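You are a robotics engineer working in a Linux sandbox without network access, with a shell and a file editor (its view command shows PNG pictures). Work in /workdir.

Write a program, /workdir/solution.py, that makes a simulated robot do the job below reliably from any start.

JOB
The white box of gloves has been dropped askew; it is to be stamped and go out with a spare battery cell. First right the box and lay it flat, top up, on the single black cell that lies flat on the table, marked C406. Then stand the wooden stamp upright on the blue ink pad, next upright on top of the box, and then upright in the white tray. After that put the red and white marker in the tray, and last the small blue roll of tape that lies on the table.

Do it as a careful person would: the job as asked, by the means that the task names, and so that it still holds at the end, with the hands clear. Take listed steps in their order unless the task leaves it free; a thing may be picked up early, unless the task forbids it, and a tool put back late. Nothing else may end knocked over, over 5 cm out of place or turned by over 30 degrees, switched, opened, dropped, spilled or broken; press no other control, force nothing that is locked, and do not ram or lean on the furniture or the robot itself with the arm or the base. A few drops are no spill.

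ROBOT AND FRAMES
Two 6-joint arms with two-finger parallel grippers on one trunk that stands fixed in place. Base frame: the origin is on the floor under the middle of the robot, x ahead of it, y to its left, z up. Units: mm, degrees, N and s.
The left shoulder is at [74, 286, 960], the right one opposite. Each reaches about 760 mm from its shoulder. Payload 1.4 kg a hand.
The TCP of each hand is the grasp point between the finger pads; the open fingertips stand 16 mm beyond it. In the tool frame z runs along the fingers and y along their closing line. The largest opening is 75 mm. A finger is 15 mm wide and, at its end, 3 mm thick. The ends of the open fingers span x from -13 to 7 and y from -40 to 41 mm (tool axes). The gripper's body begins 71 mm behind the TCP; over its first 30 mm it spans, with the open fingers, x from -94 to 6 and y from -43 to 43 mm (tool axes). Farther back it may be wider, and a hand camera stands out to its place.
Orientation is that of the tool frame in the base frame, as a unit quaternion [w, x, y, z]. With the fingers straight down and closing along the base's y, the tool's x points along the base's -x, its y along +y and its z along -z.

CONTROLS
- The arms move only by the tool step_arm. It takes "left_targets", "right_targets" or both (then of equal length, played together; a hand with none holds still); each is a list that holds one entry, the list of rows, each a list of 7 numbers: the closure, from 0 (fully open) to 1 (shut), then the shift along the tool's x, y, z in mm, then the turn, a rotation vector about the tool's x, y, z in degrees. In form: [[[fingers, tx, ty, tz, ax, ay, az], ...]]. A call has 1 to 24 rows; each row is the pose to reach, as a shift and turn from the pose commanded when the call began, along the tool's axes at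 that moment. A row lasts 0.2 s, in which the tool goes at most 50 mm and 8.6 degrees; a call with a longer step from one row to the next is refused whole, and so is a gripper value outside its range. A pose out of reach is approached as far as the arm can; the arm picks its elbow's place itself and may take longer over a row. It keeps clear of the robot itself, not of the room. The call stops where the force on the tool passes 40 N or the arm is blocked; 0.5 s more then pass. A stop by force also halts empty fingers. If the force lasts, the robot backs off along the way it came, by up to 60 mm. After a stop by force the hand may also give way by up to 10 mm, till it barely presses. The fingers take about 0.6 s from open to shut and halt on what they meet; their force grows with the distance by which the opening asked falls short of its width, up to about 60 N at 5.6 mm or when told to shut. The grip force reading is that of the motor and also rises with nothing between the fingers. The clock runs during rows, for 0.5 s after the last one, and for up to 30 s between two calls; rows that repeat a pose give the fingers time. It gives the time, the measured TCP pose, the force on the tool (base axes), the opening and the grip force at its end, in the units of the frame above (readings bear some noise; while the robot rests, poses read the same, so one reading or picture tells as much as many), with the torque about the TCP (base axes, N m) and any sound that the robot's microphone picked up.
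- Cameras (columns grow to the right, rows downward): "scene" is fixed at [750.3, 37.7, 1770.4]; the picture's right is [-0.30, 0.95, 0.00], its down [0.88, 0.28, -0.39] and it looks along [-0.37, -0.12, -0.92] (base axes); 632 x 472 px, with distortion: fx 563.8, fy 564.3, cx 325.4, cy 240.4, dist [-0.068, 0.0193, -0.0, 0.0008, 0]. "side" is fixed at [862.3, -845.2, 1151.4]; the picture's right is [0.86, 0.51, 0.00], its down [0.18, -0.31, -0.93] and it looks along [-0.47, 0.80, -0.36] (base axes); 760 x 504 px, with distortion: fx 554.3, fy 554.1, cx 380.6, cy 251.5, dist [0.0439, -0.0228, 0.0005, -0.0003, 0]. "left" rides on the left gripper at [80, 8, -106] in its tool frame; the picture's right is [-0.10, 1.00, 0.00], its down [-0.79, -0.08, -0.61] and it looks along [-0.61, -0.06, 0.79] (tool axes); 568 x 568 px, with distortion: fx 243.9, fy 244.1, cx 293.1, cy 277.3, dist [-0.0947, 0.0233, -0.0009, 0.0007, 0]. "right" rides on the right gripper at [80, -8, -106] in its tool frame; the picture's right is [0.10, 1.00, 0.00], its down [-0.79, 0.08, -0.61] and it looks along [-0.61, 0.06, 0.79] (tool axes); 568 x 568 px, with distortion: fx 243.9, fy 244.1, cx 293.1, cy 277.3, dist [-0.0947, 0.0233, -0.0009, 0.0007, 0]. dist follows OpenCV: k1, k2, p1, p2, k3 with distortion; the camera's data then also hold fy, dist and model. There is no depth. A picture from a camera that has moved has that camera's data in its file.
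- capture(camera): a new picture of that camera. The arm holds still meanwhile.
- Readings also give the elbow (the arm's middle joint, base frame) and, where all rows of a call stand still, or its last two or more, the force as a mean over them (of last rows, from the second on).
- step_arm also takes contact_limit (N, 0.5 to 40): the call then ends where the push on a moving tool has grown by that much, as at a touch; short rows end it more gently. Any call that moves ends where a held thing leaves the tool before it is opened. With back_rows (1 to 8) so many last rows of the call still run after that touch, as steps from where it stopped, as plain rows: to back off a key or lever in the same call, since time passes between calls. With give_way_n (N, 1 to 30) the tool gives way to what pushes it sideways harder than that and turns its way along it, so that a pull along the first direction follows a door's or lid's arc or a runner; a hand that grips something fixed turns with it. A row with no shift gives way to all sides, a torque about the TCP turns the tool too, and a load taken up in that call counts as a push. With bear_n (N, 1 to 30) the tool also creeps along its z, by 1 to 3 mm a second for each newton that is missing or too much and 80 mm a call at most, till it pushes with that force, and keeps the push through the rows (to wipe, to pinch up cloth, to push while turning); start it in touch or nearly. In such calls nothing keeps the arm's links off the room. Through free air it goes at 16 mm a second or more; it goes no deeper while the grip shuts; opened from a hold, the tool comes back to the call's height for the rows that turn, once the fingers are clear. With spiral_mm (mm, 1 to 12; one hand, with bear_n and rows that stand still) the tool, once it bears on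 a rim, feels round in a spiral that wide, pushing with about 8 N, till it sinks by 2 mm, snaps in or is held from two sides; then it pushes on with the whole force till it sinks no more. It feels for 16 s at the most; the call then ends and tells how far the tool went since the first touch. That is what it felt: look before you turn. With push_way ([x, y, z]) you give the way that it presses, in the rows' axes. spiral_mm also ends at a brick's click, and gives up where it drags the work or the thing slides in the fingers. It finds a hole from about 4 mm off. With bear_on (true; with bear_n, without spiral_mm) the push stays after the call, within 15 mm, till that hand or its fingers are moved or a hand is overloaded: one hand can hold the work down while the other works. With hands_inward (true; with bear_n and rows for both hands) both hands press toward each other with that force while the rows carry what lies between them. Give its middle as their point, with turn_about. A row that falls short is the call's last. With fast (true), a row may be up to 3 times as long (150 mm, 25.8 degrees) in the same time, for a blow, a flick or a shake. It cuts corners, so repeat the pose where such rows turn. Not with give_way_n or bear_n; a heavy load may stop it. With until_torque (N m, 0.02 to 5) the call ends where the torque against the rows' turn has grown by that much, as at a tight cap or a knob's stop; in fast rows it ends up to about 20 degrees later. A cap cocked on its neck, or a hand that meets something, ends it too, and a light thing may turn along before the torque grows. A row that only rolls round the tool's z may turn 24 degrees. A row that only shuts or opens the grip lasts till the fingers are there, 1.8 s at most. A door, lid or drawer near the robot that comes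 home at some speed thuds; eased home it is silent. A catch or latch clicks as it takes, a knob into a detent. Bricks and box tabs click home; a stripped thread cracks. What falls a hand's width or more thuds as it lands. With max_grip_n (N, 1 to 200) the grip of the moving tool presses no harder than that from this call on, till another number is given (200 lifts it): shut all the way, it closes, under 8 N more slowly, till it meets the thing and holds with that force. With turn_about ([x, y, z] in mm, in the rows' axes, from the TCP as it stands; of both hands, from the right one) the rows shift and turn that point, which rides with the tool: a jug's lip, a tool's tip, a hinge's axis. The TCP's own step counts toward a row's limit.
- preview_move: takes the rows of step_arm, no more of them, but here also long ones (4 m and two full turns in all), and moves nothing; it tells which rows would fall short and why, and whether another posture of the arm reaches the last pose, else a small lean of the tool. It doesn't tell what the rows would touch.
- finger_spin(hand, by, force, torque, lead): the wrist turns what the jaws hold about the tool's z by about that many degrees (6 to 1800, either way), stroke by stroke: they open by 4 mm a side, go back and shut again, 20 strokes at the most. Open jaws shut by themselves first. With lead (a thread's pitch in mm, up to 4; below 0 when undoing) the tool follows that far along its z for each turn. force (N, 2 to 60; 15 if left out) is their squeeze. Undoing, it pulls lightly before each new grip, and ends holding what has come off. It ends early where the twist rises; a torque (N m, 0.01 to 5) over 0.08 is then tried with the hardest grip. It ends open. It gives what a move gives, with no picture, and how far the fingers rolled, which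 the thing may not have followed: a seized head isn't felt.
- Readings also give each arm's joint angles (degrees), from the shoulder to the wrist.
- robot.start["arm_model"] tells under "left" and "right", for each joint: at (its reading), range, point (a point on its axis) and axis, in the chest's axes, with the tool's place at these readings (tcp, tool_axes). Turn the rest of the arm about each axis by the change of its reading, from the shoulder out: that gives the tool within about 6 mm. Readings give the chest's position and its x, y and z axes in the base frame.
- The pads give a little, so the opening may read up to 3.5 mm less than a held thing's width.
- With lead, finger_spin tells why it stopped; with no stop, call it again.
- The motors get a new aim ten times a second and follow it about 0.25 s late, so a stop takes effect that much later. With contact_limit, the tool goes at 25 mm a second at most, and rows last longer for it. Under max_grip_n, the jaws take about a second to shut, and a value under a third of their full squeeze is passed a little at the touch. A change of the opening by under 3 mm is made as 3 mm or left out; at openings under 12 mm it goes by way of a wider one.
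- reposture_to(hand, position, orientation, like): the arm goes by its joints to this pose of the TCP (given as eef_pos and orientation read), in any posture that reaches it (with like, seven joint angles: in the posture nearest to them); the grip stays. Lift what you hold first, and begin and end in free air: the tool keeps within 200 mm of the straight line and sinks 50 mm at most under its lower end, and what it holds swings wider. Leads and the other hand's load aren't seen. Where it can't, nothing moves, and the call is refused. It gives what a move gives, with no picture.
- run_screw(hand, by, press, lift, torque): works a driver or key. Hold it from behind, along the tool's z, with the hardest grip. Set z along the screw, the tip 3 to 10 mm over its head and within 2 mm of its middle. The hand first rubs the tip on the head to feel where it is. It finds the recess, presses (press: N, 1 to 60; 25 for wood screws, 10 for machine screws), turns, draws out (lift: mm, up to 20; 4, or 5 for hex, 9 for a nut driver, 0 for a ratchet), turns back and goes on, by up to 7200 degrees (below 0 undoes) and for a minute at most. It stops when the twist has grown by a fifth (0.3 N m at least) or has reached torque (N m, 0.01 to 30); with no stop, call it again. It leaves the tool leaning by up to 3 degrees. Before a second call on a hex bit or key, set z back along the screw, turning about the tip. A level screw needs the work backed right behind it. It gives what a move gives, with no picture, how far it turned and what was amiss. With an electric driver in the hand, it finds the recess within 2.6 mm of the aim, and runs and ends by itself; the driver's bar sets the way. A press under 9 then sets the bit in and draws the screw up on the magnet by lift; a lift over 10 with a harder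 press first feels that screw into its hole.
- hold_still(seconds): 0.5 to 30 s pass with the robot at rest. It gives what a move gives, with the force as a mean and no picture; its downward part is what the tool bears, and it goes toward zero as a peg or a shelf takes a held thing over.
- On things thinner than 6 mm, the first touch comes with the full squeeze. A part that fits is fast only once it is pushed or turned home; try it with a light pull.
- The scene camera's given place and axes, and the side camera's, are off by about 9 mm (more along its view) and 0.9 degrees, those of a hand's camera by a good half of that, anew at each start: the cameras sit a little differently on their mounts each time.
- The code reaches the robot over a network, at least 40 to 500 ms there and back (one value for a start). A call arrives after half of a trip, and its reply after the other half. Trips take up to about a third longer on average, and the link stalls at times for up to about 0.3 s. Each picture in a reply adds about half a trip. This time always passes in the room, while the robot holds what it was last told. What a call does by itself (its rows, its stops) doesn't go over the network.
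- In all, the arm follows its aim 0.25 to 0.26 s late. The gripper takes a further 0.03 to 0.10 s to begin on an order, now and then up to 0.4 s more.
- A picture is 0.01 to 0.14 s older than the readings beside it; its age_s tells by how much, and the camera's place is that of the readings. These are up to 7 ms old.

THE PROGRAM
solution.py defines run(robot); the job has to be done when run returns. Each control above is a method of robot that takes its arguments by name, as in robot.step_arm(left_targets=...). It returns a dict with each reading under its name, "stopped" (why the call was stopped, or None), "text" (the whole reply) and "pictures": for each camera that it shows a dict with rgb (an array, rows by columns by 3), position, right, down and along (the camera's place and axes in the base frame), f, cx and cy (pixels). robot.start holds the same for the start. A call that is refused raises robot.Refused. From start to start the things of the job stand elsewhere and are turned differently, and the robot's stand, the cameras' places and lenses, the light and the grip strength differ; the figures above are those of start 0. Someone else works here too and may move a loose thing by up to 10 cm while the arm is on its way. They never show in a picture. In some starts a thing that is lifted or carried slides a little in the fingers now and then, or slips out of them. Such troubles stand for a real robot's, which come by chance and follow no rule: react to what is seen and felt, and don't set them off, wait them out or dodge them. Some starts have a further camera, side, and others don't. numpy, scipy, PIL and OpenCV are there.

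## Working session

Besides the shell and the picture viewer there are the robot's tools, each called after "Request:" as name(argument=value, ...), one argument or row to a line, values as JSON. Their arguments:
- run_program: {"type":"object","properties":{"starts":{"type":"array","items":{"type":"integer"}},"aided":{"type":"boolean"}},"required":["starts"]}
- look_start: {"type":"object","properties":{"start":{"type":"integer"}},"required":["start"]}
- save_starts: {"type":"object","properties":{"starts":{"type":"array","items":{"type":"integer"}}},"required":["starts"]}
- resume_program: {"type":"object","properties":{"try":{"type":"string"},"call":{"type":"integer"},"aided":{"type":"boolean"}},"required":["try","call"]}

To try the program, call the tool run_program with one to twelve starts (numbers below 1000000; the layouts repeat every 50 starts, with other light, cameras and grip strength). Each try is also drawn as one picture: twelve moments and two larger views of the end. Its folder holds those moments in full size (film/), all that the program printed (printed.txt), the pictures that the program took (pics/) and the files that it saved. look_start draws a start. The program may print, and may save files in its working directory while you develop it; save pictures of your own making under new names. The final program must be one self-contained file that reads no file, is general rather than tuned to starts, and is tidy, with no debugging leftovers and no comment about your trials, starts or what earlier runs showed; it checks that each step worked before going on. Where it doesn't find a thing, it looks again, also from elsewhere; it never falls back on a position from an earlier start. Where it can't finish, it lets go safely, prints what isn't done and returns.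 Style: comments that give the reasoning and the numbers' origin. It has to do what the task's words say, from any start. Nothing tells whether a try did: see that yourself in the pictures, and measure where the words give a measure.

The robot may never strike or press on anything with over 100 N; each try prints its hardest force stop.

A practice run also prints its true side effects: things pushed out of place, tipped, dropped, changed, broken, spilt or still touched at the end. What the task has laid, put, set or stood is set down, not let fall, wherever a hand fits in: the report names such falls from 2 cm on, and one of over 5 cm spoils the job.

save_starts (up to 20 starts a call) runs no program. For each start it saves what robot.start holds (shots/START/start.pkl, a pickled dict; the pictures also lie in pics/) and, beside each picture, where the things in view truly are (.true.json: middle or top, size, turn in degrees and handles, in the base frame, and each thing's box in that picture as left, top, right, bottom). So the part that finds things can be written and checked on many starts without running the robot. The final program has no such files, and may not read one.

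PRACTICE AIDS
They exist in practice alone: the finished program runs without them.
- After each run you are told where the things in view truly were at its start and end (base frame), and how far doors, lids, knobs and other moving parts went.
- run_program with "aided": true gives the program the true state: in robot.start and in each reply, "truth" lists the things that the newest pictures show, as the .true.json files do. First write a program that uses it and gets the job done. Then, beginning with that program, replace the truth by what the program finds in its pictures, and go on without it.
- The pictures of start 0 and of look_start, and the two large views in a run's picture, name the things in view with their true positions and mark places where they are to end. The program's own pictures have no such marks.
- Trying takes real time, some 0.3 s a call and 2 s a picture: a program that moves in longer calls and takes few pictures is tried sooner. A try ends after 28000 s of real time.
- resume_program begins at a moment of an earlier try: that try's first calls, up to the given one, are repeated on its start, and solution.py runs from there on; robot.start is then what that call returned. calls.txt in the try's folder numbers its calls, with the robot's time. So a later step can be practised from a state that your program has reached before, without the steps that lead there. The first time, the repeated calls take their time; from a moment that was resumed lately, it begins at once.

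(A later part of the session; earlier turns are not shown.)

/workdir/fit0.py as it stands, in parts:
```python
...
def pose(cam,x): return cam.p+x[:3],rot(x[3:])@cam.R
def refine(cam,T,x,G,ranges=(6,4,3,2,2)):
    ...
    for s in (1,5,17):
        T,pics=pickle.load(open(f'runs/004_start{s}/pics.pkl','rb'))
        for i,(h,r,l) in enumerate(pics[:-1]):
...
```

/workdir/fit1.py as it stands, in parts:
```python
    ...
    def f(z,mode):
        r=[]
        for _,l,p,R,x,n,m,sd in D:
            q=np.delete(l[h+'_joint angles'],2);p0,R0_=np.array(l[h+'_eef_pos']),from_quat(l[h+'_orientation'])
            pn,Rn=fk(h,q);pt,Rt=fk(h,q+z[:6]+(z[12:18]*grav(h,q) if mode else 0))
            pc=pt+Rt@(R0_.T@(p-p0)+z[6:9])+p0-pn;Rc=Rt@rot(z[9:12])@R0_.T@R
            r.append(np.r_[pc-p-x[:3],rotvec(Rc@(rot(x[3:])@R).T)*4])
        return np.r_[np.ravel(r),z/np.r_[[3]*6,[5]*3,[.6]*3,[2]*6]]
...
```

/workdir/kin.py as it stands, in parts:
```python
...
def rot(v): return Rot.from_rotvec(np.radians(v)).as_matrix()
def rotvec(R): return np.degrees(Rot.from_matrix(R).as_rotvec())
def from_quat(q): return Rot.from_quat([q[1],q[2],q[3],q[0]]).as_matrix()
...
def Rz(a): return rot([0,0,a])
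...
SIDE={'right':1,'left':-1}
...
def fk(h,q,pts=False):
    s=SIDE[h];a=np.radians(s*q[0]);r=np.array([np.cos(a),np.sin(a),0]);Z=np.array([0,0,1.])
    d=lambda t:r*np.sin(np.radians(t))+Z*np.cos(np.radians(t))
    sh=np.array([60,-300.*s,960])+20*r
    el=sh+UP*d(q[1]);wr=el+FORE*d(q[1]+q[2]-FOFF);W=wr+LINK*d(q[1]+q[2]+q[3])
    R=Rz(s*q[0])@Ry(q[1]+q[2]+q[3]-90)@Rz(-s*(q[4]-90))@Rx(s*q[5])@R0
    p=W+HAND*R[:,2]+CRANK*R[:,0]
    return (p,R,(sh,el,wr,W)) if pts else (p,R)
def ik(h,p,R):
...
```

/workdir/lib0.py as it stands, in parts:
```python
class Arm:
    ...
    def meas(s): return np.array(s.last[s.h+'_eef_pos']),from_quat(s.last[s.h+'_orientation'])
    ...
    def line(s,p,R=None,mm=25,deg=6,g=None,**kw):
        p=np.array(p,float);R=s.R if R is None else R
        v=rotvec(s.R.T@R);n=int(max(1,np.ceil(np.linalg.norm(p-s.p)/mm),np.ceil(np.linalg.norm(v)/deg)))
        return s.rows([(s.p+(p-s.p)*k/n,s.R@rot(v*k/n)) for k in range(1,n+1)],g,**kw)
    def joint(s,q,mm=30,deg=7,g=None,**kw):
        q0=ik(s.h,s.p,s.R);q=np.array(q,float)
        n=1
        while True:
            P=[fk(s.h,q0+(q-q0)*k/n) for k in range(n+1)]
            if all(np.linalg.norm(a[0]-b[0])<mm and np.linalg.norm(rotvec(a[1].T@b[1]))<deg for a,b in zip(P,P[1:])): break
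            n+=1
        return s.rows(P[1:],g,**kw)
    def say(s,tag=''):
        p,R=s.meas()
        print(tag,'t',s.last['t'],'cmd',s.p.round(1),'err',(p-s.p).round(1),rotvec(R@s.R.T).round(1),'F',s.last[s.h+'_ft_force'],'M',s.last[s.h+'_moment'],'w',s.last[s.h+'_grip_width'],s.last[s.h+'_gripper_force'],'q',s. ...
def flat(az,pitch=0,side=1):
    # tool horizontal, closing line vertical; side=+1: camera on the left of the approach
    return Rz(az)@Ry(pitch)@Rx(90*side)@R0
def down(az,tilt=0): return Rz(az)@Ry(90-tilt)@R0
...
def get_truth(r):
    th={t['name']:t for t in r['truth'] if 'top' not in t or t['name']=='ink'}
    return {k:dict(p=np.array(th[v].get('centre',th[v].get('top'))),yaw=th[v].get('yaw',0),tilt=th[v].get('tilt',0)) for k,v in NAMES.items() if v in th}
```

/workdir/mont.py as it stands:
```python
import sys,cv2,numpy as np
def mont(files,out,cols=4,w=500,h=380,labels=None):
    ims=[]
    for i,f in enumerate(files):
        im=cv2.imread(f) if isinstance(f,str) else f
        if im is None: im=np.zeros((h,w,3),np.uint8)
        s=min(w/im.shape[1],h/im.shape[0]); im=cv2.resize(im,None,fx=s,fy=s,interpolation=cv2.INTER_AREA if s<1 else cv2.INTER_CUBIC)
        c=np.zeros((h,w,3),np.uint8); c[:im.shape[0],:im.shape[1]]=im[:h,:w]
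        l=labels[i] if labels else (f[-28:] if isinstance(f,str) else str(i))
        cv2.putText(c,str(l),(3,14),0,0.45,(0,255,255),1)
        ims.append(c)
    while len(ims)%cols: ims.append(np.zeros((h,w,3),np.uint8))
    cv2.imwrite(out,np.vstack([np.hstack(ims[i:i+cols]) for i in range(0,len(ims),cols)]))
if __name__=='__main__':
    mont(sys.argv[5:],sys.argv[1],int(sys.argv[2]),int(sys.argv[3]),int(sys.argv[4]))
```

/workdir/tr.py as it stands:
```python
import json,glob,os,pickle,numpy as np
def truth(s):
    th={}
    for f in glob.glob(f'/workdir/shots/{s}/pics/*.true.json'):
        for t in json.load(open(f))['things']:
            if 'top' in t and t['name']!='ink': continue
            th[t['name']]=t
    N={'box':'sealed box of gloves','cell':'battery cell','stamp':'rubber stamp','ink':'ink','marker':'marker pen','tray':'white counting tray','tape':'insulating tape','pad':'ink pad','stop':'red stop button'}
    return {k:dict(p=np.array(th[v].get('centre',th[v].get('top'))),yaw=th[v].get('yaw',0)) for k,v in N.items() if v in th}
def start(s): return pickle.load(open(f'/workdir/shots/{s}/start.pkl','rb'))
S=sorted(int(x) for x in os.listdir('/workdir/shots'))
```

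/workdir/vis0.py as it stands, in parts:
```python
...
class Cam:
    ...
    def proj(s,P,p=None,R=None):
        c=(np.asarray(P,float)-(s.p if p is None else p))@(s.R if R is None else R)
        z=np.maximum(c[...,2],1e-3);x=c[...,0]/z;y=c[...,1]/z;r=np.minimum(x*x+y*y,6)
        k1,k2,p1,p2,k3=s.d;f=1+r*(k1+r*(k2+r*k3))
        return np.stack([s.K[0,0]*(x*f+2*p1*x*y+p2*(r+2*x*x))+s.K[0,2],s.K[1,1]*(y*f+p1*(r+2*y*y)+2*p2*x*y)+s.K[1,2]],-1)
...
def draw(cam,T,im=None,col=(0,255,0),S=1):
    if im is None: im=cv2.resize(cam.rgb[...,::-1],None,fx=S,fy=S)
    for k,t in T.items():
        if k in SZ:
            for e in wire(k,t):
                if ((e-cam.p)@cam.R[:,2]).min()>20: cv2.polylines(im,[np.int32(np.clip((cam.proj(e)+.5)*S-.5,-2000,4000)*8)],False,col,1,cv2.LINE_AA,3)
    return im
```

Request:
run_program(
  starts=[1,5],
)

```text
start 1: the program ran to its end; ended at 36 s after 28 calls; force stops 0; side effects: none; picture: runs/005_start1/film.png
truly, at the start (base frame, mm): sealed box of gloves middle [507.0, 81.0, 793.0], turned -83.0 degrees; battery cell middle [633.0, -285.0, 742.0], turned -159.0 degrees; rubber stamp middle [324.0, -53.0, 759.0], turned 45.0 degrees; ink top [410.0, -225.0, 734.0], turned 96.0 degrees; white counting tray top [528.0, 101.0, 723.0], turned -90.0 degrees; marker pen middle [376.0, 112.0, 729.0], turned 112.0 degrees; white counting tray middle [528.0, 101.0, 740.0], turned -90.0 degrees; insulating tape middle [443.0, 251.0, 729.0], turned 12.0 degrees; ink pad middle [374.0, -229.0, 728.0], turned 96.0 degrees; red stop button middle [601.0, 368.0, 791.0], slid to 0.0 (shut 0.0, open 8.0)
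truly, at the end (base frame, mm): sealed box of gloves middle [507.0, 81.0, 793.0], turned -83.0 degrees; battery cell middle [633.0, -285.0, 742.0], turned -159.0 degrees; rubber stamp middle [324.0, -53.0, 759.0], turned 45.0 degrees; ink top [410.0, -225.0, 734.0], turned 96.0 degrees; white counting tray top [528.0, 101.0, 723.0], turned -90.0 degrees; marker pen middle [376.0, 112.0, 729.0], turned 112.0 degrees; white counting tray middle [528.0, 101.0, 740.0], turned -90.0 degrees; insulating tape middle [443.0, 251.0, 729.0], turned 12.0 degrees
truly, parts that move: red stop button slides from 0 (shut) to 8 (open) mm: 0 at the start, 0 to 0 on the way, 0 at the end

start 5: the program ran to its end; ended at 31 s after 27 calls; force stops 0; side effects: none; picture: runs/005_start5/film.png
truly, at the start (base frame, mm): sealed box of gloves middle [499.0, -23.0, 793.0], turned -83.0 degrees; battery cell middle [570.0, -237.0, 742.0], turned -168.0 degrees; rubber stamp middle [337.0, -110.0, 759.0], turned 1.0 degrees; ink top [306.0, -314.0, 734.0], turned -116.0 degrees; marker pen middle [354.0, -38.0, 729.0], turned 19.0 degrees; white counting tray middle [520.0, -3.0, 740.0], turned -90.0 degrees; insulating tape middle [414.0, 165.0, 729.0], turned 37.0 degrees; ink pad middle [339.0, -330.0, 728.0], turned -116.0 degrees; red stop button middle [551.0, 318.0, 791.0], slid to 0.0 (shut 0.0, open 8.0)
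truly, at the end (base frame, mm): sealed box of gloves middle [499.0, -23.0, 793.0], turned -83.0 degrees; battery cell middle [570.0, -237.0, 742.0], turned -168.0 degrees; rubber stamp middle [337.0, -110.0, 759.0], turned 1.0 degrees; ink top [306.0, -314.0, 734.0], turned -116.0 degrees; marker pen middle [354.0, -38.0, 729.0], turned 19.0 degrees; white counting tray middle [520.0, -3.0, 740.0], turned -90.0 degrees; insulating tape middle [414.0, 165.0, 729.0], turned 37.0 degrees
truly, parts that move: red stop button slides from 0 (shut) to 8 (open) mm: 0 at the start, 0 to 0 on the way, 0 at the end
```

```bash
cd /workdir; python3 - <<'E'
import cv2,numpy as np,pickle,glob
from mont import mont
pics=pickle.load(open(glob.glob('runs/005_start1/pics.pkl')[0],'rb'))
print([l[h+'_grip_width'] for h,r,l in pics])
mont([r['pictures'][h]['rgb'][200:460,60:520,::-1].copy() for h,r,l in pics],'v/a.png',4,460,260)
E
```

```text
[75.0, 45.1, 15.0, 0.0, 75.0, 45.1, 15.0, 0.0]
```

View /workdir/v/a.png

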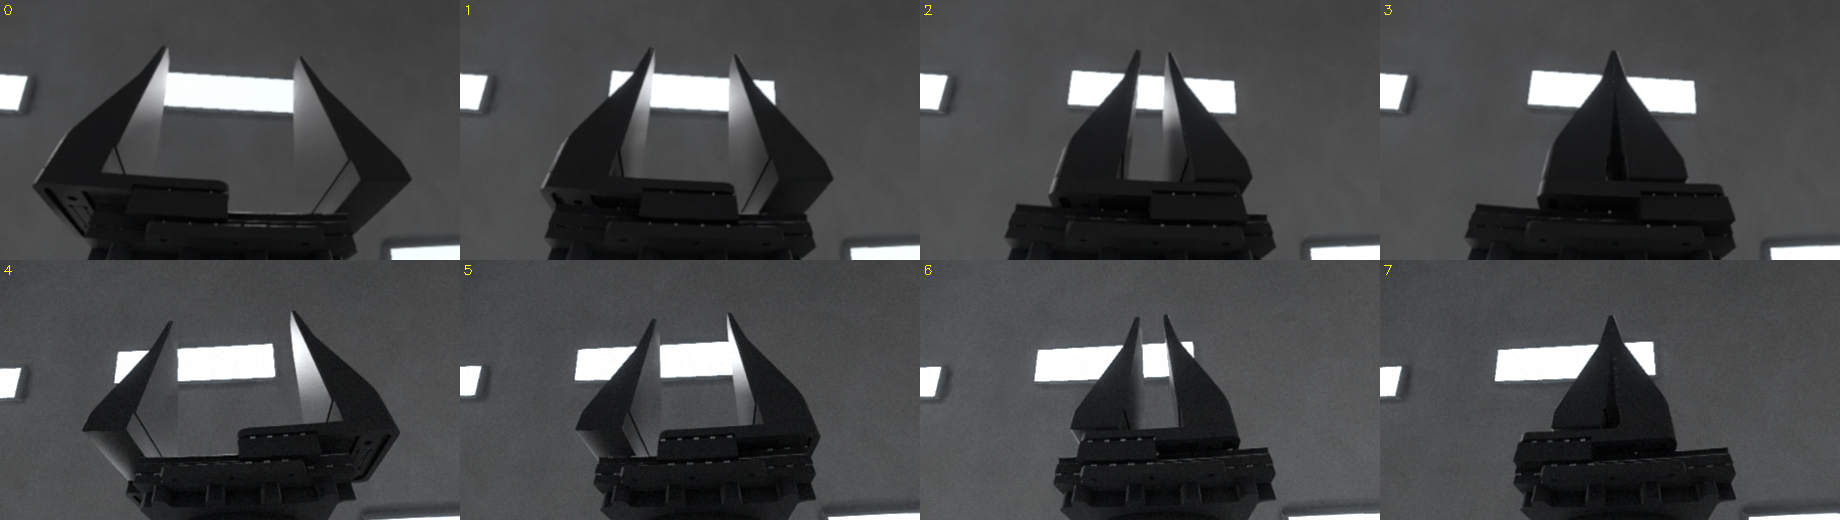

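```bash
cd /workdir; cat > fing.py <<'E'
from vis0 import *
from tr import *
from scipy.optimize import least_squares
np.set_printoptions(precision=1,suppress=True,linewidth=200)
MP=np.array([79.6,-7.7,-106.8])
def toolcam(pic,l,h):
    c=Cam(pic);R=from_quat(l[h+'_orientation']);c.p=MP*[1,SIDE[h],1];c.R=R.T@c.R;return c
V=[]  # (cam id, cam, gray, h, width, inner ok)
Rs={'right':[],'left':[]}
for s in (1,5,17):
    T,pics=pickle.load(open(f'runs/004_start{s}/pics.pkl','rb'))
    for h in SIDE:
        L=[(r['pictures'][h],l) for hh,r,l in pics if hh==h];cs=[toolcam(p,l,h) for p,l in L];Rs[h]+=[c.R for c in cs]
        V.append(((s,h),cs[0],np.percentile([p['rgb'].mean(2) for p,l in L],75,axis=0).astype('f4'),h,L[0][1][h+'_grip_width'],True))
RM={h:Rot.from_matrix(Rs[h]).mean().as_matrix() for h in SIDE};print(RM['right'].T.round(4).tolist(),RM['left'].T.round(4).tolist())
for s in (1,5):
    for h,r,l in pickle.load(open(f'runs/005_start{s}/pics.pkl','rb')):
        V.append(((s,h),toolcam(r['pictures'][h],l,h),cv2.GaussianBlur(r['pictures'][h]['rgb'].mean(2).astype('f4'),(0,0),.7),h,l[h+'_grip_width'],False))
for v in V: v[1].R=RM[v[3]]
c=V[0][1]
def back(u,ax,val):
    n=cv2.undistortPoints(np.array([[u]],float),c.K,c.d)[0,0];d=c.R@[*n,1];o=MP+[-1,-.5,2.7];return o+d*(val-o[ax])/d[ax]
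A=[back(u,0,6) for u in((222.5,245),(200,274),(127,333),(95,382))]+[back(u,1,-37.5) for u in((227,248),(228,262),(222,315),(213,374))]
B=[back(u,0,6) for u in((362,256),(384,287),(460,360),(471,379))]+[back(u,1,37.5) for u in((357,257),(353.5,272),(353,320),(354,405))]
X0=np.array([A,B]);X0[0,:,1]+=37.5;X0[1,:,1]-=37.5
ids=sorted({v[0] for v in V});SEG=[(0,1),(1,2),(2,3),(4,5),(5,6),(6,7),(0,4)]
def pts(X,h,w,inner):
    P=[];D=[]
    for f in(0,1):
        for a,b in SEG:
            if a>=4 and not inner: continue
            if (a,b)==(0,4) and w<10: continue
            t=np.linspace(.12,.88,{0:10,1:14,2:8,4:4,5:8,6:8}[a])[:,None] if (a,b)!=(0,4) else np.array([[.45],[.55]])
            P.append(X[f,a]+t*(X[f,b]-X[f,a])+[0,(2*f-1)*w/2,0]);sg=(1 if a<4 and b<4 else -1)*(2*f-1)*SIDE[h];D.append(np.tile(sg*(X[f,b]-X[f,a])/np.linalg.norm(X[f,b]-X[f,a]),(len(t),1)))
    m=[1,SIDE[h],1];return np.vstack(P)*m,np.vstack(D)*m
def pj(v,X,x):
    P,D=pts(X,*v[3:]);cam=v[1];p,R=cam.p+x[:3],rot(x[3:])@cam.R;u=cam.proj(P,p,R);t=cam.proj(P+D,p,R)-u
    n=np.stack([t[:,1],-t[:,0]],1);return u,n/np.linalg.norm(n,axis=1)[:,None]
def samp(G,S): return cv2.remap(G,S[...,0].astype('f4'),S[...,1].astype('f4'),cv2.INTER_LINEAR)
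xs=np.zeros((len(ids),6))
for k,i in enumerate(ids):
    v=[v for v in V if v[0]==i][0];G=cv2.GaussianBlur(v[2],(0,0),1.5)
    def sc(x):
        u,n=pj(v,X0,x);return np.clip(samp(G,(u+2.5*n)[None])-samp(G,(u-2.5*n)[None]),-20,40).mean()
    rng=np.random.default_rng(0);mu=np.zeros(6);C=np.diag([6,6,8,.5,.5,.5])**2
    for it in range(6):
        Y=rng.multivariate_normal(mu,C,400);Y=Y[np.argsort([-sc(y) for y in Y])[:25]];mu=Y.mean(0);C=np.cov(Y.T)*1.5
    xs[k]=mu
X=X0.copy()
for rg in(5,4,3,2,1.5):
    M=[]
    for v in V:
        u,n=pj(v,X,xs[ids.index(v[0])]);o=np.arange(-rg-1,rg+1.1,.5);g=samp(v[2],u[:,None]+o[None,:,None]*n[:,None]);g=g[:,3:]-g[:,:-3];o=(o[3:]+o[:-3])/2
        k=g[:,1:-1].argmax(1)+1;i=np.arange(len(k));a,b,cc=g[i,k-1],g[i,k],g[i,k+1];ok=(b>6)&(b>=a)&(b>=cc)
        M.append((u+(o[k]+.25*(a-cc)/np.minimum(a-2*b+cc,-1e-6))[:,None]*n,n,ok))
    def f(z):
        X=z[:48].reshape(2,8,3);x=z[48:].reshape(-1,6)
        r=[((pj(v,X,x[ids.index(v[0])])[0]-q)*n).sum(1)[ok] for v,(q,n,ok) in zip(V,M)]
        return np.concatenate(r+[(X-X0).ravel()/20,(x/[20,20,20,1.5,1.5,1.5]).ravel(),3*np.array([X[:,[0,4],2].mean()-15.3,X[:,[0,4],0].mean()-3,X[:,[0,4],1].mean()]),(X[0,:2]*[1,-1,1]-X[1,:2]).ravel(),(X[0,4:7]*[1,-1,1]-X[1,4:7]).ravel()*.5])
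    r=least_squares(f,np.r_[X.ravel(),xs.ravel()],loss='soft_l1',f_scale=.4,max_nfev=15);X=r.x[:48].reshape(2,8,3);xs=r.x[48:].reshape(-1,6)
    print(rg,np.median(abs(r.fun))*1.48)
print(X.round(1).tolist());print(ids);print(xs)
pickle.dump((X,dict(zip(ids,xs)),RM),open('fing.pkl','wb'))
E
python3 fing.py
```

```text
[[0.0976, 0.9952, 0.0001], [-0.7866, 0.0772, -0.6127], [-0.6098, 0.0597, 0.7903]] [[-0.0983, 0.9952, -0.0003], [-0.7866, -0.0779, -0.6125], [-0.6095, -0.06, 0.7905]]
5 0.3443987939886281
4 0.33865503290320326
3 0.3213194978494162
2 0.31064228928128407
1.5 0.2937680499957704
[[[4.3, -1.7, 13.9], [4.5, -6.3, -13.0], [3.6, -22.3, -49.0], [2.7, -23.1, -73.1], [1.8, 0.0, 16.7], [-3.8, 1.7, 10.4], [-18.2, 1.0, -0.4], [-45.5, -0.7, -32.4]], [[4.3, 1.6, 13.8], [4.4, 6.4, -13.0], [4.1, 23.7, -53.3], [3.3, 24.6, -64.7], [1.7, 0.2, 16.8], [-3.9, -2.2, 10.3], [-18.3, -1.1, -0.5], [-54.2, 1.1, -41.3]]]
[(1, 'left'), (1, 'right'), (5, 'left'), (5, 'right'), (17, 'left'), (17, 'right')]
[[  6.    0.1  -5.8  -0.5  -0.4  -0.3]
 [ -5.6  -0.8   4.1  -0.6   0.5  -0.1]
 [ -2.6  -3.6   4.1  -0.1  -0.5   0.1]
 [ -8.6  -0.7  15.   -0.6   0.3  -0.4]
 [ -1.5   9.8 -11.2  -0.2  -0.2  -0.4]
 [ -7.6   1.   11.9   0.2  -0.    0. ]]
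```

```bash
cd /workdir; cat > fit2.py <<'E'
from fit0 import *
np.set_printoptions(precision=1,suppress=True,linewidth=200)
out=pickle.load(open('fit0.pkl','rb'));X,XS,RM=pickle.load(open('fing.pkl','rb'));MP=np.array([79.6,-7.7,-106.8])
def grav(h,q):
    p,R,(sh,el,wr,W)=fk(h,q,True);M=[(1.2,(sh+el)/2),(1.0,(el+wr)/2),(.4,wr),(.4,W),(.6,W+80*R[:,2])]
    a=np.radians(SIDE[h]*q[0]);n=np.array([-np.sin(a),np.cos(a),0]);u=(W-wr)/74;ax5=-SIDE[h]*np.cross(u,n);g=np.array([0,0,-9.8e-3])
    t=lambda o,ax,k:sum(m*np.cross(c-o,g)@ax for m,c in M[k:])
    return np.array([0,t(sh,n,0),t(el,n,1),t(wr,n,2),t(W,ax5,3),0])
for s in (1,5,17):
  for h in ('right','left'):
    D=[(k[1],)+v for k,v in out.items() if k[0]==s and v[0]==h and v[5]>60];m0=XS[s,h]+[3.5,0,0,0,0,0]
    Q=[np.delete(d[2][h+'_joint angles'],2) for d in D]
    def f(z,mode):
        r=[]
        for k,(i,_,l,p,R,x,n,m,sd) in enumerate(D):
            q=Q[k];dirn=np.sign(q-Q[k-1]) if k else 0*q
            pt,Rt=fk(h,q+z[:6]+('s' in mode)*z[12:18]*grav(h,q)+('b' in mode)*z[21:27]*dirn+('g' in mode)*z[27:33]*(q-[20,30,80,40,90,0])/50)
            pc=pt+Rt@(MP*[1,SIDE[h],1]+m0[:3]+z[6:9])+('w' in mode)*z[18:21];Rc=Rt@rot(m0[3:]+z[9:12])@RM[h]
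            r.append(np.r_[pc-p-x[:3],rotvec(Rc@(rot(x[3:])@R).T)*4])
        return np.r_[np.ravel(r),z/np.r_[[3]*6,[.7]*3,[.2]*3,[1]*6,[10]*3,[.5]*6,[1]*6]]
    for mode in ('','w','ws','wb','wg','wsbg') if h=='right' else ('w',):
        r=least_squares(f,np.zeros(33),args=(mode,),loss='soft_l1');e=r.fun[:-33].reshape(-1,6)/[1,1,1,4,4,4]
        print(s,h,mode,'dq',r.x[:6],'mnt',r.x[6:9],'w',r.x[18:21],'sag',r.x[13:17] if 's' in mode else '','bl',r.x[21:27] if 'b' in mode else '','gain',r.x[27:] if 'g' in mode else '','res',np.sqrt((e**2).mean(0)).round(1))
    E=[]
    for k,(i,_,l,p,R,x,n,m,sd) in enumerate(D):
        Rt=rot(x[3:])@R@(rot(m0[3:])@RM[h]).T;pt=p+x[:3]-Rt@(MP*[1,SIDE[h],1]+m0[:3]);E.append(pt-l[h+'_eef_pos'])
    print('   tcp err',np.mean(E,0),np.std(E,0))
E
python3 fit2.py
```

```text
1 right  dq [-0.2 -0.7  0.   0.6 -0.3  0.1] mnt [ 1.   0.1 -0.5] w [0. 0. 0.] sag  bl  gain  res [ 4.7  4.4 10.4  0.6  1.2  0.5]
1 right w dq [-0.2  0.2  1.2 -1.5 -0.3  0. ] mnt [ 1.1 -0.1  0.3] w [-2.5 -0.7 11.6] sag  bl  gain  res [ 4.3  4.3 10.   0.7  1.1  0.5]
1 right ws dq [-0.2  0.1  0.1 -1.4 -0.4 -0. ] mnt [ 1.1 -0.1  0.4] w [-2.5 -0.5 11.6] sag [ 0.   0.2 -0.1  0.4] bl  gain  res [ 4.4  4.3 10.   0.6  1.2  0.5]
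1 right wb dq [-0.3  0.5  0.4 -0.8 -0.3 -0.1] mnt [ 1.  -0.1  0.2] w [-4.5 -1.   9.9] sag  bl [-0.1  0.  -0.1 -0.4  0.  -0. ] gain  res [4.4 4.1 9.9 0.6 1.  0.5]
1 right wg dq [-0.2 -0.2  1.1 -0.9 -0.3 -0. ] mnt [ 1.  -0.   0.6] w [-1.6 -0.1  8.5] sag  bl  gain [ 0.2  0.3  0.  -0.3 -0.   0.1] res [ 4.3  4.3 10.1  0.6  1.1  0.4]
1 right wsbg dq [-0.4 -1.  -1.2  0.7 -0.4 -0.2] mnt [ 0.6 -0.2  0.7] w [-1.4  0.7  7. ] sag [ 0.1  0.4 -1.7  0.4] bl [-0.2  0.  -0.1 -0.5  0.1 -0.1] gain [ 0.9  0.  -0.  -0.4  0.1  0.3] res [4.5 3.9 9.5 0.6 1.  0.4]
   tcp err [-3.2 -2.5  7.4] [4.4 4.6 7.8]
1 left w dq [-0.9  0.7  0.4  0.6 -1.7 -1.1] mnt [ 1.3 -0.1 -0.2] w [1.9 0.5 7.3] sag  bl  gain  res [2.8 2.1 3.9 0.6 0.9 0.4]
   tcp err [-0.1  5.3  1. ] [2.9 1.8 5. ]
5 right  dq [-0.6  2.5 -4.3  6.   0.9  0.6] mnt [ 0.7 -0.2  5.6] w [0. 0. 0.] sag  bl  gain  res [4.  4.  4.  0.7 1.3 0.3]
5 right w dq [-0.4  0.8 -0.7  4.1  0.9  0.8] mnt [ 0.7  0.1 -0. ] w [11.3  2.5  1.7] sag  bl  gain  res [2.8 2.7 4.5 0.7 1.2 0.3]
5 right ws dq [-0.2 -1.4 -1.8  4.1  0.8  1. ] mnt [ 0.2 -0.3 -0.3] w [14.1  2.4 -0.6] sag [0.2 0.3 0.3 0.9] bl  gain  res [3.  2.7 4.  0.6 1.1 0.3]
5 right wb dq [-0.4  1.1 -1.1  4.3  0.9  0.8] mnt [ 1.3  0.1 -0.2] w [10.8  2.6  2.1] sag  bl [-0.2  0.2  0.2  0.2 -0.3  0. ] gain  res [2.7 2.3 4.2 0.7 1.2 0.3]
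5 right wg dq [-0.4  0.6 -0.6  4.3  0.7  0.8] mnt [ 0.6 -0.  -0.9] w [12.4  3.2 -0.8] sag  bl  gain [-0.2  0.9 -0.1  0.1 -0.4  0. ] res [2.8 2.6 3.9 0.6 1.  0.3]
5 right wsbg dq [-0.2  1.  -1.1  2.5  0.8  1.1] mnt [ 0.8  0.1 -0. ] w [12.9  1.6  3. ] sag [-0.   0.1  2.5  0.7] bl [-0.1  0.   0.2  0.  -0.1  0.1] gain [-0.   1.7  0.5  1.8 -0.  -0. ] res [2.8 2.3 3.7 0.5 1.  0.3]
   tcp err [ 2.8 -6.2 -6.9] [5.3 5.4 6.5]
5 left w dq [-0.3 -0.9  0.2  0.7 -1.8 -4.1] mnt [-0.   0.3  0.6] w [ 2.2  4.2 -2. ] sag  bl  gain  res [1.1 3.1 3.8 0.6 0.9 0.3]
   tcp err [-0.1  5.9  2.7] [1.7 2.8 3.5]
17 right  dq [ 0.5  2.3 -4.3  6.1  2.  -2.7] mnt [-0.8 -1.1  5.9] w [0. 0. 0.] sag  bl  gain  res [8.9 4.3 6.3 0.6 2.  0.4]
17 right w dq [ 0.2  0.6 -0.6  4.2  2.  -2.9] mnt [ 1.5 -0.9  0.5] w [10.9  8.   3.7] sag  bl  gain  res [6.8 2.5 5.5 0.6 1.9 0.4]
17 right ws dq [ 0.3 -1.  -0.   4.5  1.8 -2.7] mnt [ 1.2 -0.8  0.5] w [13.1  8.  -1.7] sag [ 0.1 -0.2  1.2  1.3] bl  gain  res [6.9 2.2 5.6 0.5 1.9 0.4]
17 right wb dq [ 0.2  0.6 -0.8  4.5  2.  -2.8] mnt [ 1.2 -0.7  0.3] w [11.1  7.8  2.3] sag  bl [-0.1  0.2  0.1 -0.1 -0.2  0.1] gain  res [7.  2.2 5.3 0.6 1.9 0.4]
17 right wg dq [ 0.3 -0.  -1.3  5.7  1.8 -2.8] mnt [ 1.3 -1.   0.4] w [13.6  8.1 -4.1] sag  bl  gain [ 0.   1.1  0.2 -0.6 -0.4 -0. ] res [6.8 2.2 5.5 0.5 2.  0.4]
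17 right wsbg dq [ 0.3 -1.8 -0.4  5.6  1.8 -2.8] mnt [ 1.1 -0.8  0.4] w [13.9  7.8 -5.4] sag [ 0.2 -0.2  0.8  0.1] bl [-0.1  0.1  0.1 -0.   0.1  0.1] gain [ 0.1  0.1  0.5 -0.1 -0.5 -0.1] res [6.8 2.  5.4 0.5 1.9 0.4]
   tcp err [ 2.6 -0.8 -5.1] [6.8 5.8 6.9]
17 left w dq [ 0.9  0.4 -0.6  0.8  2.1 -4.8] mnt [ 0.5 -0.3 -0.2] w [-1.2 -0.5  0.9] sag  bl  gain  res [1.5 1.3 2.  0.2 0.4 0.1]
   tcp err [-2.   0.3 -1. ] [2.4 2.2 3.6]
```

```bash
cd /workdir; cat > fit3.py <<'E'
from fit0 import *
np.set_printoptions(precision=1,suppress=True,linewidth=200,sign=' ')
out=pickle.load(open('fit0.pkl','rb'));X,XS,RM=pickle.load(open('fing.pkl','rb'));MP=np.array([79.6,-7.7,-106.8])
for s in (5,17):
  h='right'
  D=[(k[1],)+v for k,v in out.items() if k[0]==s and v[0]==h and v[5]>60];m0=XS[s,h]+[3.5,0,0,0,0,0]
  for k,(i,_,l,p,R,x,n,m,sd) in enumerate(D):
        q=np.delete(l[h+'_joint angles'],2);R0_=from_quat(l[h+'_orientation'])
        Rt=rot(x[3:])@R@(rot(m0[3:])@RM[h]).T;pt=p+x[:3]-Rt@(MP*[1,SIDE[h],1]+m0[:3]);qt=ik(h,pt,Rt)
        print(i,n,m,q.round().astype(int),'dp',pt-l[h+'_eef_pos'],'dR(tool)',rotvec(R0_.T@Rt),'dq',None if qt is None else qt-q,'sum %.1f'%(qt-q)[1:4].sum() if qt is not None else '',sd[:3].max().round(1))
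E
python3 fit3.py
```

```text
0 215 269 [ 11  32  89  30  56  19] dp [ 2.6 -3.6 -6.6] dR(tool) [ 1.9  2.6  2.9] dq [-0.3  3.2 -4.8  5.5  0.7  0.5] sum 3.9 0.5
1 117 119 [ 40  30  76  38 100 -55] dp [  4.4 -11.4  -9.6] dR(tool) [-2.7  3.2  0.4] dq [-1.1  3.  -3.9  4.8  0.4  0.2] sum 3.9 2.1
2 256 326 [ -6   7 109  35  49  17] dp [-1.3  2.5 -0.8] dR(tool) [ 2.8  2.   3.7] dq [ 0.9  1.5 -2.8  4.2  2.4  2.5] sum 3.0 1.0
3 181 233 [  57    4  111   16  118   43] dp [  8.7 -13.1 -10.1] dR(tool) [ 3.   2.5 -0.9] dq [-2.3  1.5 -1.6  3.6 -1.1 -0.7] sum 3.5 1.7
4 158 169 [32 19 99 17 82 -7] dp [  3.4  -9.3 -10.5] dR(tool) [ 0.6  4.   1.6] dq [-1.1  2.7 -3.3  4.6  0.4  0.3] sum 4.0 0.6
5 187 224 [  40   52   30   69  103   44] dp [ -1.8 -15.2 -24.3] dR(tool) [ 6.3  3.7 -0.2] dq None  0.7
6 114 132 [ 47  22  99  26  99 -94] dp [  6.9 -15.3 -11.3] dR(tool) [-3.4  0.4  0.9] dq [-1.9  1.6 -1.4  3.  -0.3 -0.2] sum 3.2 1.7
7 253 294 [  22    6  100   32   72   38] dp [ 1.8 -1.3 -7.5] dR(tool) [ 4.4  2.1  2.2] dq [ 0.5  3.1 -4.3  5.6  2.4  1.4] sum 4.4 0.8
8 143 185 [ 42  49  41  78  91 -32] dp [  6.1 -13.5   2. ] dR(tool) [-2.4  3.7  1.2] dq None  1.0
9 273 351 [  43   22   82   50  111   28] dp [ 4.7 -8.1 -5.3] dR(tool) [ 3.7  3.2 -0.4] dq [-0.7  4.3 -5.8  6.4  1.4  0.8] sum 4.8 0.7
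10 177 195 [  2   6 109  30  42 -49] dp [ 1.1 -1.3 -6.8] dR(tool) [-1.   2.5  4.1] dq [ 0.1  2.7 -3.2  3.8  1.2  1.7] sum 3.4 1.0
11 156 166 [ 57  36  69  53 120 -12] dp [  8.2 -12.3  -2.7] dR(tool) [ 0.2  3.8 -1.1] dq [-1.5  2.6 -4.   4.7  0.5 -0.5] sum 3.4 1.2
12 148 158 [  44   32   77   34  113   37] dp [  5.1  -8.7 -11. ] dR(tool) [ 3.8  2.3 -0.8] dq [-0.7  3.6 -4.9  5.4  1.3  0.5] sum 4.1 0.7
13 157 161 [  2  29  77  54  35 -96] dp [ 0.9 -2.6 -6.4] dR(tool) [-2.1  1.   4.1] dq [ 0.   3.1 -4.7  5.   1.2  1.5] sum 3.4 1.6
14 235 341 [ 14  34  60  70  68  58] dp [ 3.3 -5.4 -2.9] dR(tool) [ 3.9  0.9  2.8] dq [-0.4  5.  -8.5  7.6  1.2  0.8] sum 4.1 1.3
15 230 280 [ -2  32 101  30  41  76] dp [ 4.7  0.5 -2. ] dR(tool) [ 3.1 -1.1  4.2] dq [ 0.5  2.1 -4.4  5.9  1.8  1.8] sum 3.6 0.6
16 174 230 [ -4  18  85  79  45 -97] dp [ 0.4 -1.   1.3] dR(tool) [-2.4  0.8  3.8] dq [ 0.3  3.2 -4.9  4.6  1.1  2. ] sum 2.8 1.7
17 231 297 [ -1  11 124  29  45  97] dp [ 5.5 -1.4 -4.6] dR(tool) [ 2.2 -1.5  4. ] dq [ 0.2  2.3 -3.3  4.3  1.2  1.7] sum 3.3 0.8
18 191 218 [ -8  43  57  66  42 -59] dp [ 0.5 -1.5 -1.1] dR(tool) [-1.5  2.6  4.4] dq [  0.2   5.5 -10.2   8.4   1.3   1.7] sum 3.6 1.3
19 209 256 [  4  22 114  -4  34  37] dp [  9.1  -3.7 -10. ] dR(tool) [ 1.8  1.   4.3] dq [-0.6  3.3 -4.   4.8  0.5  0.6] sum 4.1 0.6
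20 180 307 [  6  15  95  42  63  45] dp [ 4.1 -1.7 -0.3] dR(tool) [ 4.8  2.   2.7] dq [ 0.3  4.5 -7.8  8.5  2.1  0.8] sum 5.2 1.4
21 207 309 [  8  64  28  76  57  11] dp [-17.3  -8.3 -21.9] dR(tool) [ 2.7  7.1  6.6] dq None  0.5
0 198 263 [ -9  45  44  74  54 -36] dp [ 0.6  4.1  1.1] dR(tool) [-0.5  4.4 -0.8] dq [  1.4  10.5 -21.   14.2   2.6  -1.7] sum 3.7 1.6
1 129 162 [ 11  38  68  49  40 -27] dp [ 6.4 -1.7 -4.2] dR(tool) [-0.4  4.3  1.8] dq [  0.2   7.3 -13.2  11.8   1.7  -2.5] sum 6.0 0.8
2 147 161 [ 40  30  76  39 100 -55] dp [24.6 -7.4  7. ] dR(tool) [-10.2   4.6  -2.6] dq [ -3.1  18.  -36.   28.9  -3.2  -3.7] sum 10.9 2.9
3 231 306 [ -6   7 109  35  49  16] dp [-2.9  7.6 -2.2] dR(tool) [ 3.4  2.1  0. ] dq [ 2.5  0.8 -2.4  3.7  3.8  0.4] sum 2.2 1.0
4 195 252 [  57    4  111   16  118   42] dp [  6.5 -10.6 -10.4] dR(tool) [ 2.9  2.2 -5.3] dq [-1.3  2.1 -2.2  3.5 -0.2 -4.3] sum 3.4 1.7
5 153 155 [32 19 99 17 82 -7] dp [ 3.1 -3.8 -9.3] dR(tool) [ 0.9  4.7 -2.4] dq [ 0.3  3.3 -4.8  6.   1.9 -2.6] sum 4.5 1.1
6 175 263 [ 14  50  33  73  82 -14] dp [-13.9  -3.2 -22.4] dR(tool) [-0.3  8.9 -2.3] dq None  1.1
7 196 273 [  40   53   29   70  103   44] dp [ -1.9  -8.8 -10. ] dR(tool) [ 3.6  1.4 -4.1] dq None  0.9
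8 221 266 [  7  40  56  59  57  34] dp [ -1.    0.5 -10.8] dR(tool) [ 2.9  2.  -1. ] dq [ 0.6  3.8 -5.4  5.1  1.6 -2.5] sum 3.5 1.2
9 140 151 [ 42  49  41  78  90 -32] dp [ 7.1 -5.7 10.9] dR(tool) [-3.5  5.4 -2.5] dq None  2.4
10 177 191 [  2   7 108  30  42 -50] dp [ 2.3  3.1 -7.4] dR(tool) [-1.1  3.3  0.2] dq [ 1.4  2.5 -3.1  3.8  2.6 -1.2] sum 3.2 1.1
11 155 158 [ 57  35  70  52 120 -13] dp [ 6.8 -6.4  0.2] dR(tool) [ 0.2  3.8 -5.1] dq [-0.5  3.7 -6.   6.   1.  -3.6] sum 3.8 2.9
12 184 218 [  45   33   76   35  113   37] dp [ 2.  -7.4 -8.1] dR(tool) [ 3.   2.7 -4.8] dq [-0.3  3.6 -5.5  6.1  0.8 -3.3] sum 4.2 1.0
13 133 140 [  2  30  77  54  35 -96] dp [ 2.1  4.9 -7.7] dR(tool) [-2.9  1.5  0.3] dq [ 1.1  3.1 -4.6  4.5  2.2 -1.4] sum 3.0 1.4
14 164 220 [ -1  13 111   6  38 -68] dp [ 8.3  4.2 -9.4] dR(tool) [-2.8  2.5  0.5] dq [ 1.2  3.5 -5.4  6.7  2.2 -2.8] sum 4.8 1.3
15 146 151 [ 32  14 109   2 105 -12] dp [ 4.5 -4.6 -9.2] dR(tool) [ 0.4  4.5 -3.9] dq [ 0.   3.3 -4.6  5.8  1.4 -2.8] sum 4.4 0.9
16 179 194 [ -4  17  84  80  46 -97] dp [ 0.3  5.2 -0.1] dR(tool) [-2.8  1.6 -0.2] dq [ 1.7  2.5 -3.7  3.4  1.9 -0.3] sum 2.1 1.5
17 149 187 [ 19  46  55  53  90  96] dp [-3.3 -1.  -8.4] dR(tool) [ 3.2 -2.4 -3.3] dq [ 0.7  4.  -7.   6.5  2.4 -2.5] sum 3.4 0.5
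18 226 290 [ -1  11 123  30  45  97] dp [-0.2  8.5 -3.6] dR(tool) [ 2.7 -2.9  0.3] dq [ 2.3  1.  -2.9  3.9  3.2  0.5] sum 2.1 0.8
19 182 252 [ -8  44  57  66  42 -59] dp [ 1.8  6.9 -5.4] dR(tool) [-1.7  2.7 -0.2] dq [ 1.4  4.2 -7.   5.7  1.7 -1.3] sum 2.9 1.5
20 171 193 [ 58  58  38  72 136 -11] dp [ 5.8 -6.4  3. ] dR(tool) [ 0.4  2.1 -6. ] dq [-0.5  3.6 -6.6  5.2  0.9 -4.6] sum 2.2 1.5
21 249 322 [  6  16  93  44  64  44] dp [-2.8  5.2 -5.4] dR(tool) [ 4.4  0.9 -0.9] dq [ 1.9  2.4 -3.9  4.9  3.3 -0.7] sum 3.3 1.2
```

```bash
cd /workdir; python3 - <<'E'
from fit0 import *
out=pickle.load(open('fit0.pkl','rb'));X,XS,RM=pickle.load(open('fing.pkl','rb'));MP=np.array([79.6,-7.7,-106.8])
CAL={}
for s in (1,5,17):
  for h in ('right','left'):
    D=[v for k,v in out.items() if k[0]==s and v[0]==h and v[5]>60];m0=XS[s,h]+[3.5,0,0,0,0,0]
    def f(z):
        r=[]
        for (_,l,p,R,x,n,m,sd) in D:
            pt,Rt=fk(h,np.delete(l[h+'_joint angles'],2)+z[:6])
            r.append(np.r_[pt+Rt@(MP*[1,SIDE[h],1]+m0[:3])+z[6:]-p-x[:3],rotvec(Rt@rot(m0[3:])@RM[h]@(rot(x[3:])@R).T)*4])
        return np.r_[np.ravel(r),z/np.r_[[3]*6,[10]*3]]
    z=least_squares(f,np.zeros(9),loss='cauchy',f_scale=2).x
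    CAL[s,h]=(z.round(2).tolist(),(MP*[1,SIDE[h],1]+m0[:3]).round(1).tolist(),(rot(m0[3:])@RM[h]).round(4).tolist())
open('cal.py','w').write('CAL='+repr(CAL)+'\n'+'''
def setcal(T):
    global C
    s={507:1,499:5,549:17}[int(T['box']['p'][0])];C={h:[np.array(a) for a in CAL[s,h]] for h in SIDE}
def true_pose(arm):
    z=C[arm.h][0];p,R=fk(arm.h,arm.q()+z[:6]);return p+z[6:],R
def to_read(h,p,R):
    z=C[h][0];return fk(h,ik(h,p-z[6:],R)-z[:6])
''')
E
cat > e4.py <<'E'
def run(robot):
    A=Arm(robot,'right');B=Arm(robot,'left');T=get_truth(robot.start);setcal(T)
    B.joint(ik('left',np.array([280,400,990.]),down(10)))
    b=T['box'];Bx=Rz(b['yaw']+180);side=1;u=10;R=flat(b['yaw']+180-10,3,side)
    p=b['p']+Bx@[-107+22,u,0]-16*R[:,2]
    def tb(tag):
        t=get_truth(robot.capture(camera='side'));print(tag,t.get('box'),A.last['right_grip_width'],A.last['right_gripper_force'],A.last['right_ft_force'],A.last['right_moment'])
    def seen():
        cam=Cam(robot.capture(camera='right')['pictures']['right']);pt,Rt=true_pose(A);cam.p=pt+Rt@C['right'][1];cam.R=Rt@C['right'][2]
        x,n,m,sd=refine(cam,T,np.zeros(6),cv2.GaussianBlur(cam.rgb.astype('f4'),(0,0),.7),(12,9,6,4,3,2,2));cam.p,cam.R=pose(cam,x)
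        Rt=cam.R@C['right'][2].T;pt=cam.p-Rt@C['right'][1];cv2.imwrite('o%d.png'%(A.last['t']*10),draw(cam,T));print('x',x,n,m);return pt,Rt
    pre=p-40*R[:,2]
    A.joint(ik('right',*to_read('right',pre+[0,0,120],R)))
    A.line(*to_read('right',pre,R))
    for k in range(3):
        pt,Rt=seen();print('off',pt-pre,rotvec(Rt@R.T))
        A.line(A.p+pre-pt,R@Rt.T@A.R)
    m0=A.meas()[0]
    for k in range(1,5):
        A.line(A.p+m0+(p-pre)*k/4-A.meas()[0]);print(A.meas()[0]-m0-(p-pre)*k/4)
    tb('in');robot.capture(camera='right')
    A.line(A.p,g=1);A.line(A.p);tb('shut')
    for k in range(3): A.line(A.p+[0,0,15],mm=5);tb('up')
    robot.capture(camera='right');A.say()
    A.line(A.p+[30,-100,0],Rz(-20)@A.R,mm=15,deg=3);tb('moved');A.say()
    robot.hold_still(seconds=5);tb('held')
    A.line(A.p+[-30,100,0],Rz(20)@A.R,mm=15,deg=3);A.line(A.p-[0,0,43],mm=5);tb('down');A.line(A.p,g=0);tb('open')
E
(cat kin.py lib0.py cal.py; grep -v '^from kin' vis0.py; sed -n '2,/^def solve/p' fit0.py | head -n -1; cat e4.py) > solution.py
```

```text
(no output)
```

Request:
run_program(
  starts=[1],
  aided=true,
)

```text
start 1: the program ran to its end; ended at 47 s after 34 calls; force stops 0; side effects: none; picture: runs/006_start1/film.png
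truly, at the start (base frame, mm): sealed box of gloves middle [507.0, 81.0, 793.0], turned -83.0 degrees; battery cell middle [633.0, -285.0, 742.0], turned -159.0 degrees; rubber stamp middle [324.0, -53.0, 759.0], turned 45.0 degrees; ink top [410.0, -225.0, 734.0], turned 96.0 degrees; white counting tray top [528.0, 101.0, 723.0], turned -90.0 degrees; marker pen middle [376.0, 112.0, 729.0], turned 112.0 degrees; white counting tray middle [528.0, 101.0, 740.0], turned -90.0 degrees; insulating tape middle [443.0, 251.0, 729.0], turned 12.0 degrees; ink pad middle [374.0, -229.0, 728.0], turned 96.0 degrees; red stop button middle [601.0, 368.0, 791.0], slid to 0.0 (shut 0.0, open 8.0)
truly, at the end (base frame, mm): sealed box of gloves middle [511.0, 82.0, 793.0], turned -83.0 degrees; battery cell middle [633.0, -285.0, 742.0], turned -159.0 degrees; rubber stamp middle [324.0, -53.0, 759.0], turned 45.0 degrees; ink top [410.0, -225.0, 734.0], turned 96.0 degrees; white counting tray top [529.0, 100.0, 723.0], turned -90.0 degrees; marker pen middle [376.0, 112.0, 729.0], turned 112.0 degrees; white counting tray middle [529.0, 100.0, 740.0], turned -90.0 degrees; insulating tape middle [443.0, 251.0, 729.0], turned 12.0 degrees; ink pad middle [374.0, -229.0, 728.0], turned 96.0 degrees; red stop button middle [601.0, 368.0, 791.0], slid to 0.0 (shut 0.0, open 8.0); rear clamp switch middle [601.0, 423.0, 777.0], turned to 0.0 degrees (shut 0.0, open 90.0); front clamp switch middle [601.0, 477.0, 777.0], turned to 0.0 degrees (shut 0.0, open 90.0); side clamp switch middle [601.0, 532.0, 777.0], turned to 0.0 degrees (shut 0.0, open 90.0); blue reset button middle [601.0, 586.0, 771.0], slid to -0.0 (shut 0.0, open 4.0)
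truly, parts that move: red stop button slides from 0 (shut) to 8 (open) mm: 0 at the start, 0 to 0 on the way, 0 at the end; rear clamp switch turns from 0 (shut) to 90 (open) degrees: 0 at the start, 0 to 0 on the way, 0 at the end; front clamp switch turns from 0 (shut) to 90 (open) degrees: 0 at the start, 0 to 0 on the way, 0 at the end; side clamp switch turns from 0 (shut) to 90 (open) degrees: 0 at the start, 0 to 0 on the way, 0 at the end; blue reset button slides from 0 (shut) to 4 (open) mm: -0 at the start, -0 to -0 on the way, -0 at the end; tall yellow clamp slides from 0 (shut) to 20 (open) mm: 0 at the start, 0 to 0 on the way, 0 at the end; short yellow clamp slides from 0 (shut) to 20 (open) mm: 0 at the start, 0 to 0 on the way, 0 at the end
x [ 2.4 -3.4 -3.3 -0.2 -0.3  0.2] 116 149
off [-0.4 -1.7  0.8] [-0.4 -0.   0.1]
x [ 1.6 -3.1 -3.9 -0.1 -0.2  0.1] 122 150
off [ 0.8 -1.2 -0.3] [ 0.2 -0.2 -0.2]
x [ 2.  -3.8 -3.8 -0.2 -0.3 -0. ] 126 148
off [ 1.1 -1.2 -0.1] [ 0.2 -0.4 -0.2]
[-1.  -0.4  2.4]
[-0.6  0.6 -1.3]
[ 0.6 -1.2 -0. ]
[-1.4  1.1  0.8]
in {'p': array([507.,  81., 793.]), 'yaw': -83.0, 'tilt': 0} 75.0 0.2 [-4.5, -0.9, 3.8] [0.0, 0.07, 0.07]
shut {'p': array([507.,  81., 792.]), 'yaw': -83.0, 'tilt': 0} 64.9 60.2 [-1.2, -1.0, 2.2] [0.19, 0.05, -0.01]
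up {'p': array([507.,  81., 792.]), 'yaw': -83.0, 'tilt': 1} 64.9 60.5 [4.3, 2.2, -6.7] [0.01, -0.11, -0.02]
SHORT [513.3 -12.3 817.6] [510.4 -13.  795.8] []
up {'p': array([507.,  81., 793.]), 'yaw': -84.0, 'tilt': 3} 64.9 60.3 [4.2, 0.5, -7.4] [-0.38, -0.11, 0.0]
up {'p': array([504.,  80., 802.]), 'yaw': -84.0, 'tilt': 5} 64.9 59.7 [4.1, 0.8, -8.4] [-0.39, -0.02, 0.05]
 t 28.5 cmd [510.4 -13.  810.8] err [-2.7 -1.3 -5.7] [-0.4  1.8 -0. ] F [4.1, 0.8, -8.4] M [-0.39, -0.02, 0.05] w 64.9 59.7 q [ 13.7  73.1  83.8 -51.4  17.9  80. ]
moved {'p': array([567., -20., 800.]), 'yaw': -103.0, 'tilt': 6} 64.9 59.9 [3.2, -0.5, -5.6] [-0.41, 0.17, 0.09]
 t 31.9 cmd [ 540.4 -113.   810.8] err [-1.3  1.7 -7.3] [-0.1  3.3  0.4] F [3.2, -0.5, -5.6] M [-0.41, 0.17, 0.09] w 64.9 59.9 q [  2.4  69.   97.3 -63.8  25.9  84.6]
held {'p': array([567., -20., 801.]), 'yaw': -103.0, 'tilt': 6} 64.9 59.9 [3.2, -0.5, -5.6] [-0.41, 0.17, 0.09]
SHORT [510.4 -13.  767.8] [515.6 -11.5 792.7] []
down {'p': array([512.,  83., 793.]), 'yaw': -83.0, 'tilt': 1} 64.9 59.8 [-4.3, -2.0, 3.6] [0.14, 0.12, -0.05]
open {'p': array([511.,  82., 793.]), 'yaw': -83.0, 'tilt': 0} 74.8 0.1 [0.5, 0.6, 0.0] [-0.02, -0.04, -0.06]
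```

```bash
cd /workdir; ls runs/006_start1 runs/006_start1/pics | tr '\n' ' '; python3 - <<'E'
import glob,cv2
from mont import mont
d='runs/006_start1/'
r=sorted(glob.glob(d+'pics/*right.png'))[1:];s=sorted(glob.glob(d+'pics/*side.png'))
mont([r[0],sorted(glob.glob(d+'o*.png'))[-1],r[3],r[4],cv2.imread(s[1])[100:420,150:550],cv2.imread(s[6])[100:420,150:550]],'v/a.png',3,568,568)
E
```

```text
runs/006_start1: calls.txt film film.png o112.png o130.png o96.png pics printed.txt solution.py  runs/006_start1/pics: 000_left.json 000_left.png 000_right.json 000_right.png 000_scene.json 000_scene.png 000_side.json 000_side.png 005_right.json 005_right.png 007_right.json 007_right.png 010_right.json 010_right.png 017_side.json 017_side.png 018_right.json 018_right.png 021_side.json 021_side.png 024_side.json 024_side.png 026_side.json 026_side.png 028_side.json 028_side.png 029_right.json 029_right.png 032_side.json 032_side.png 035_side.json 035_side.png 039_side.json 039_side.png 041_side.json 041_side.png 
```

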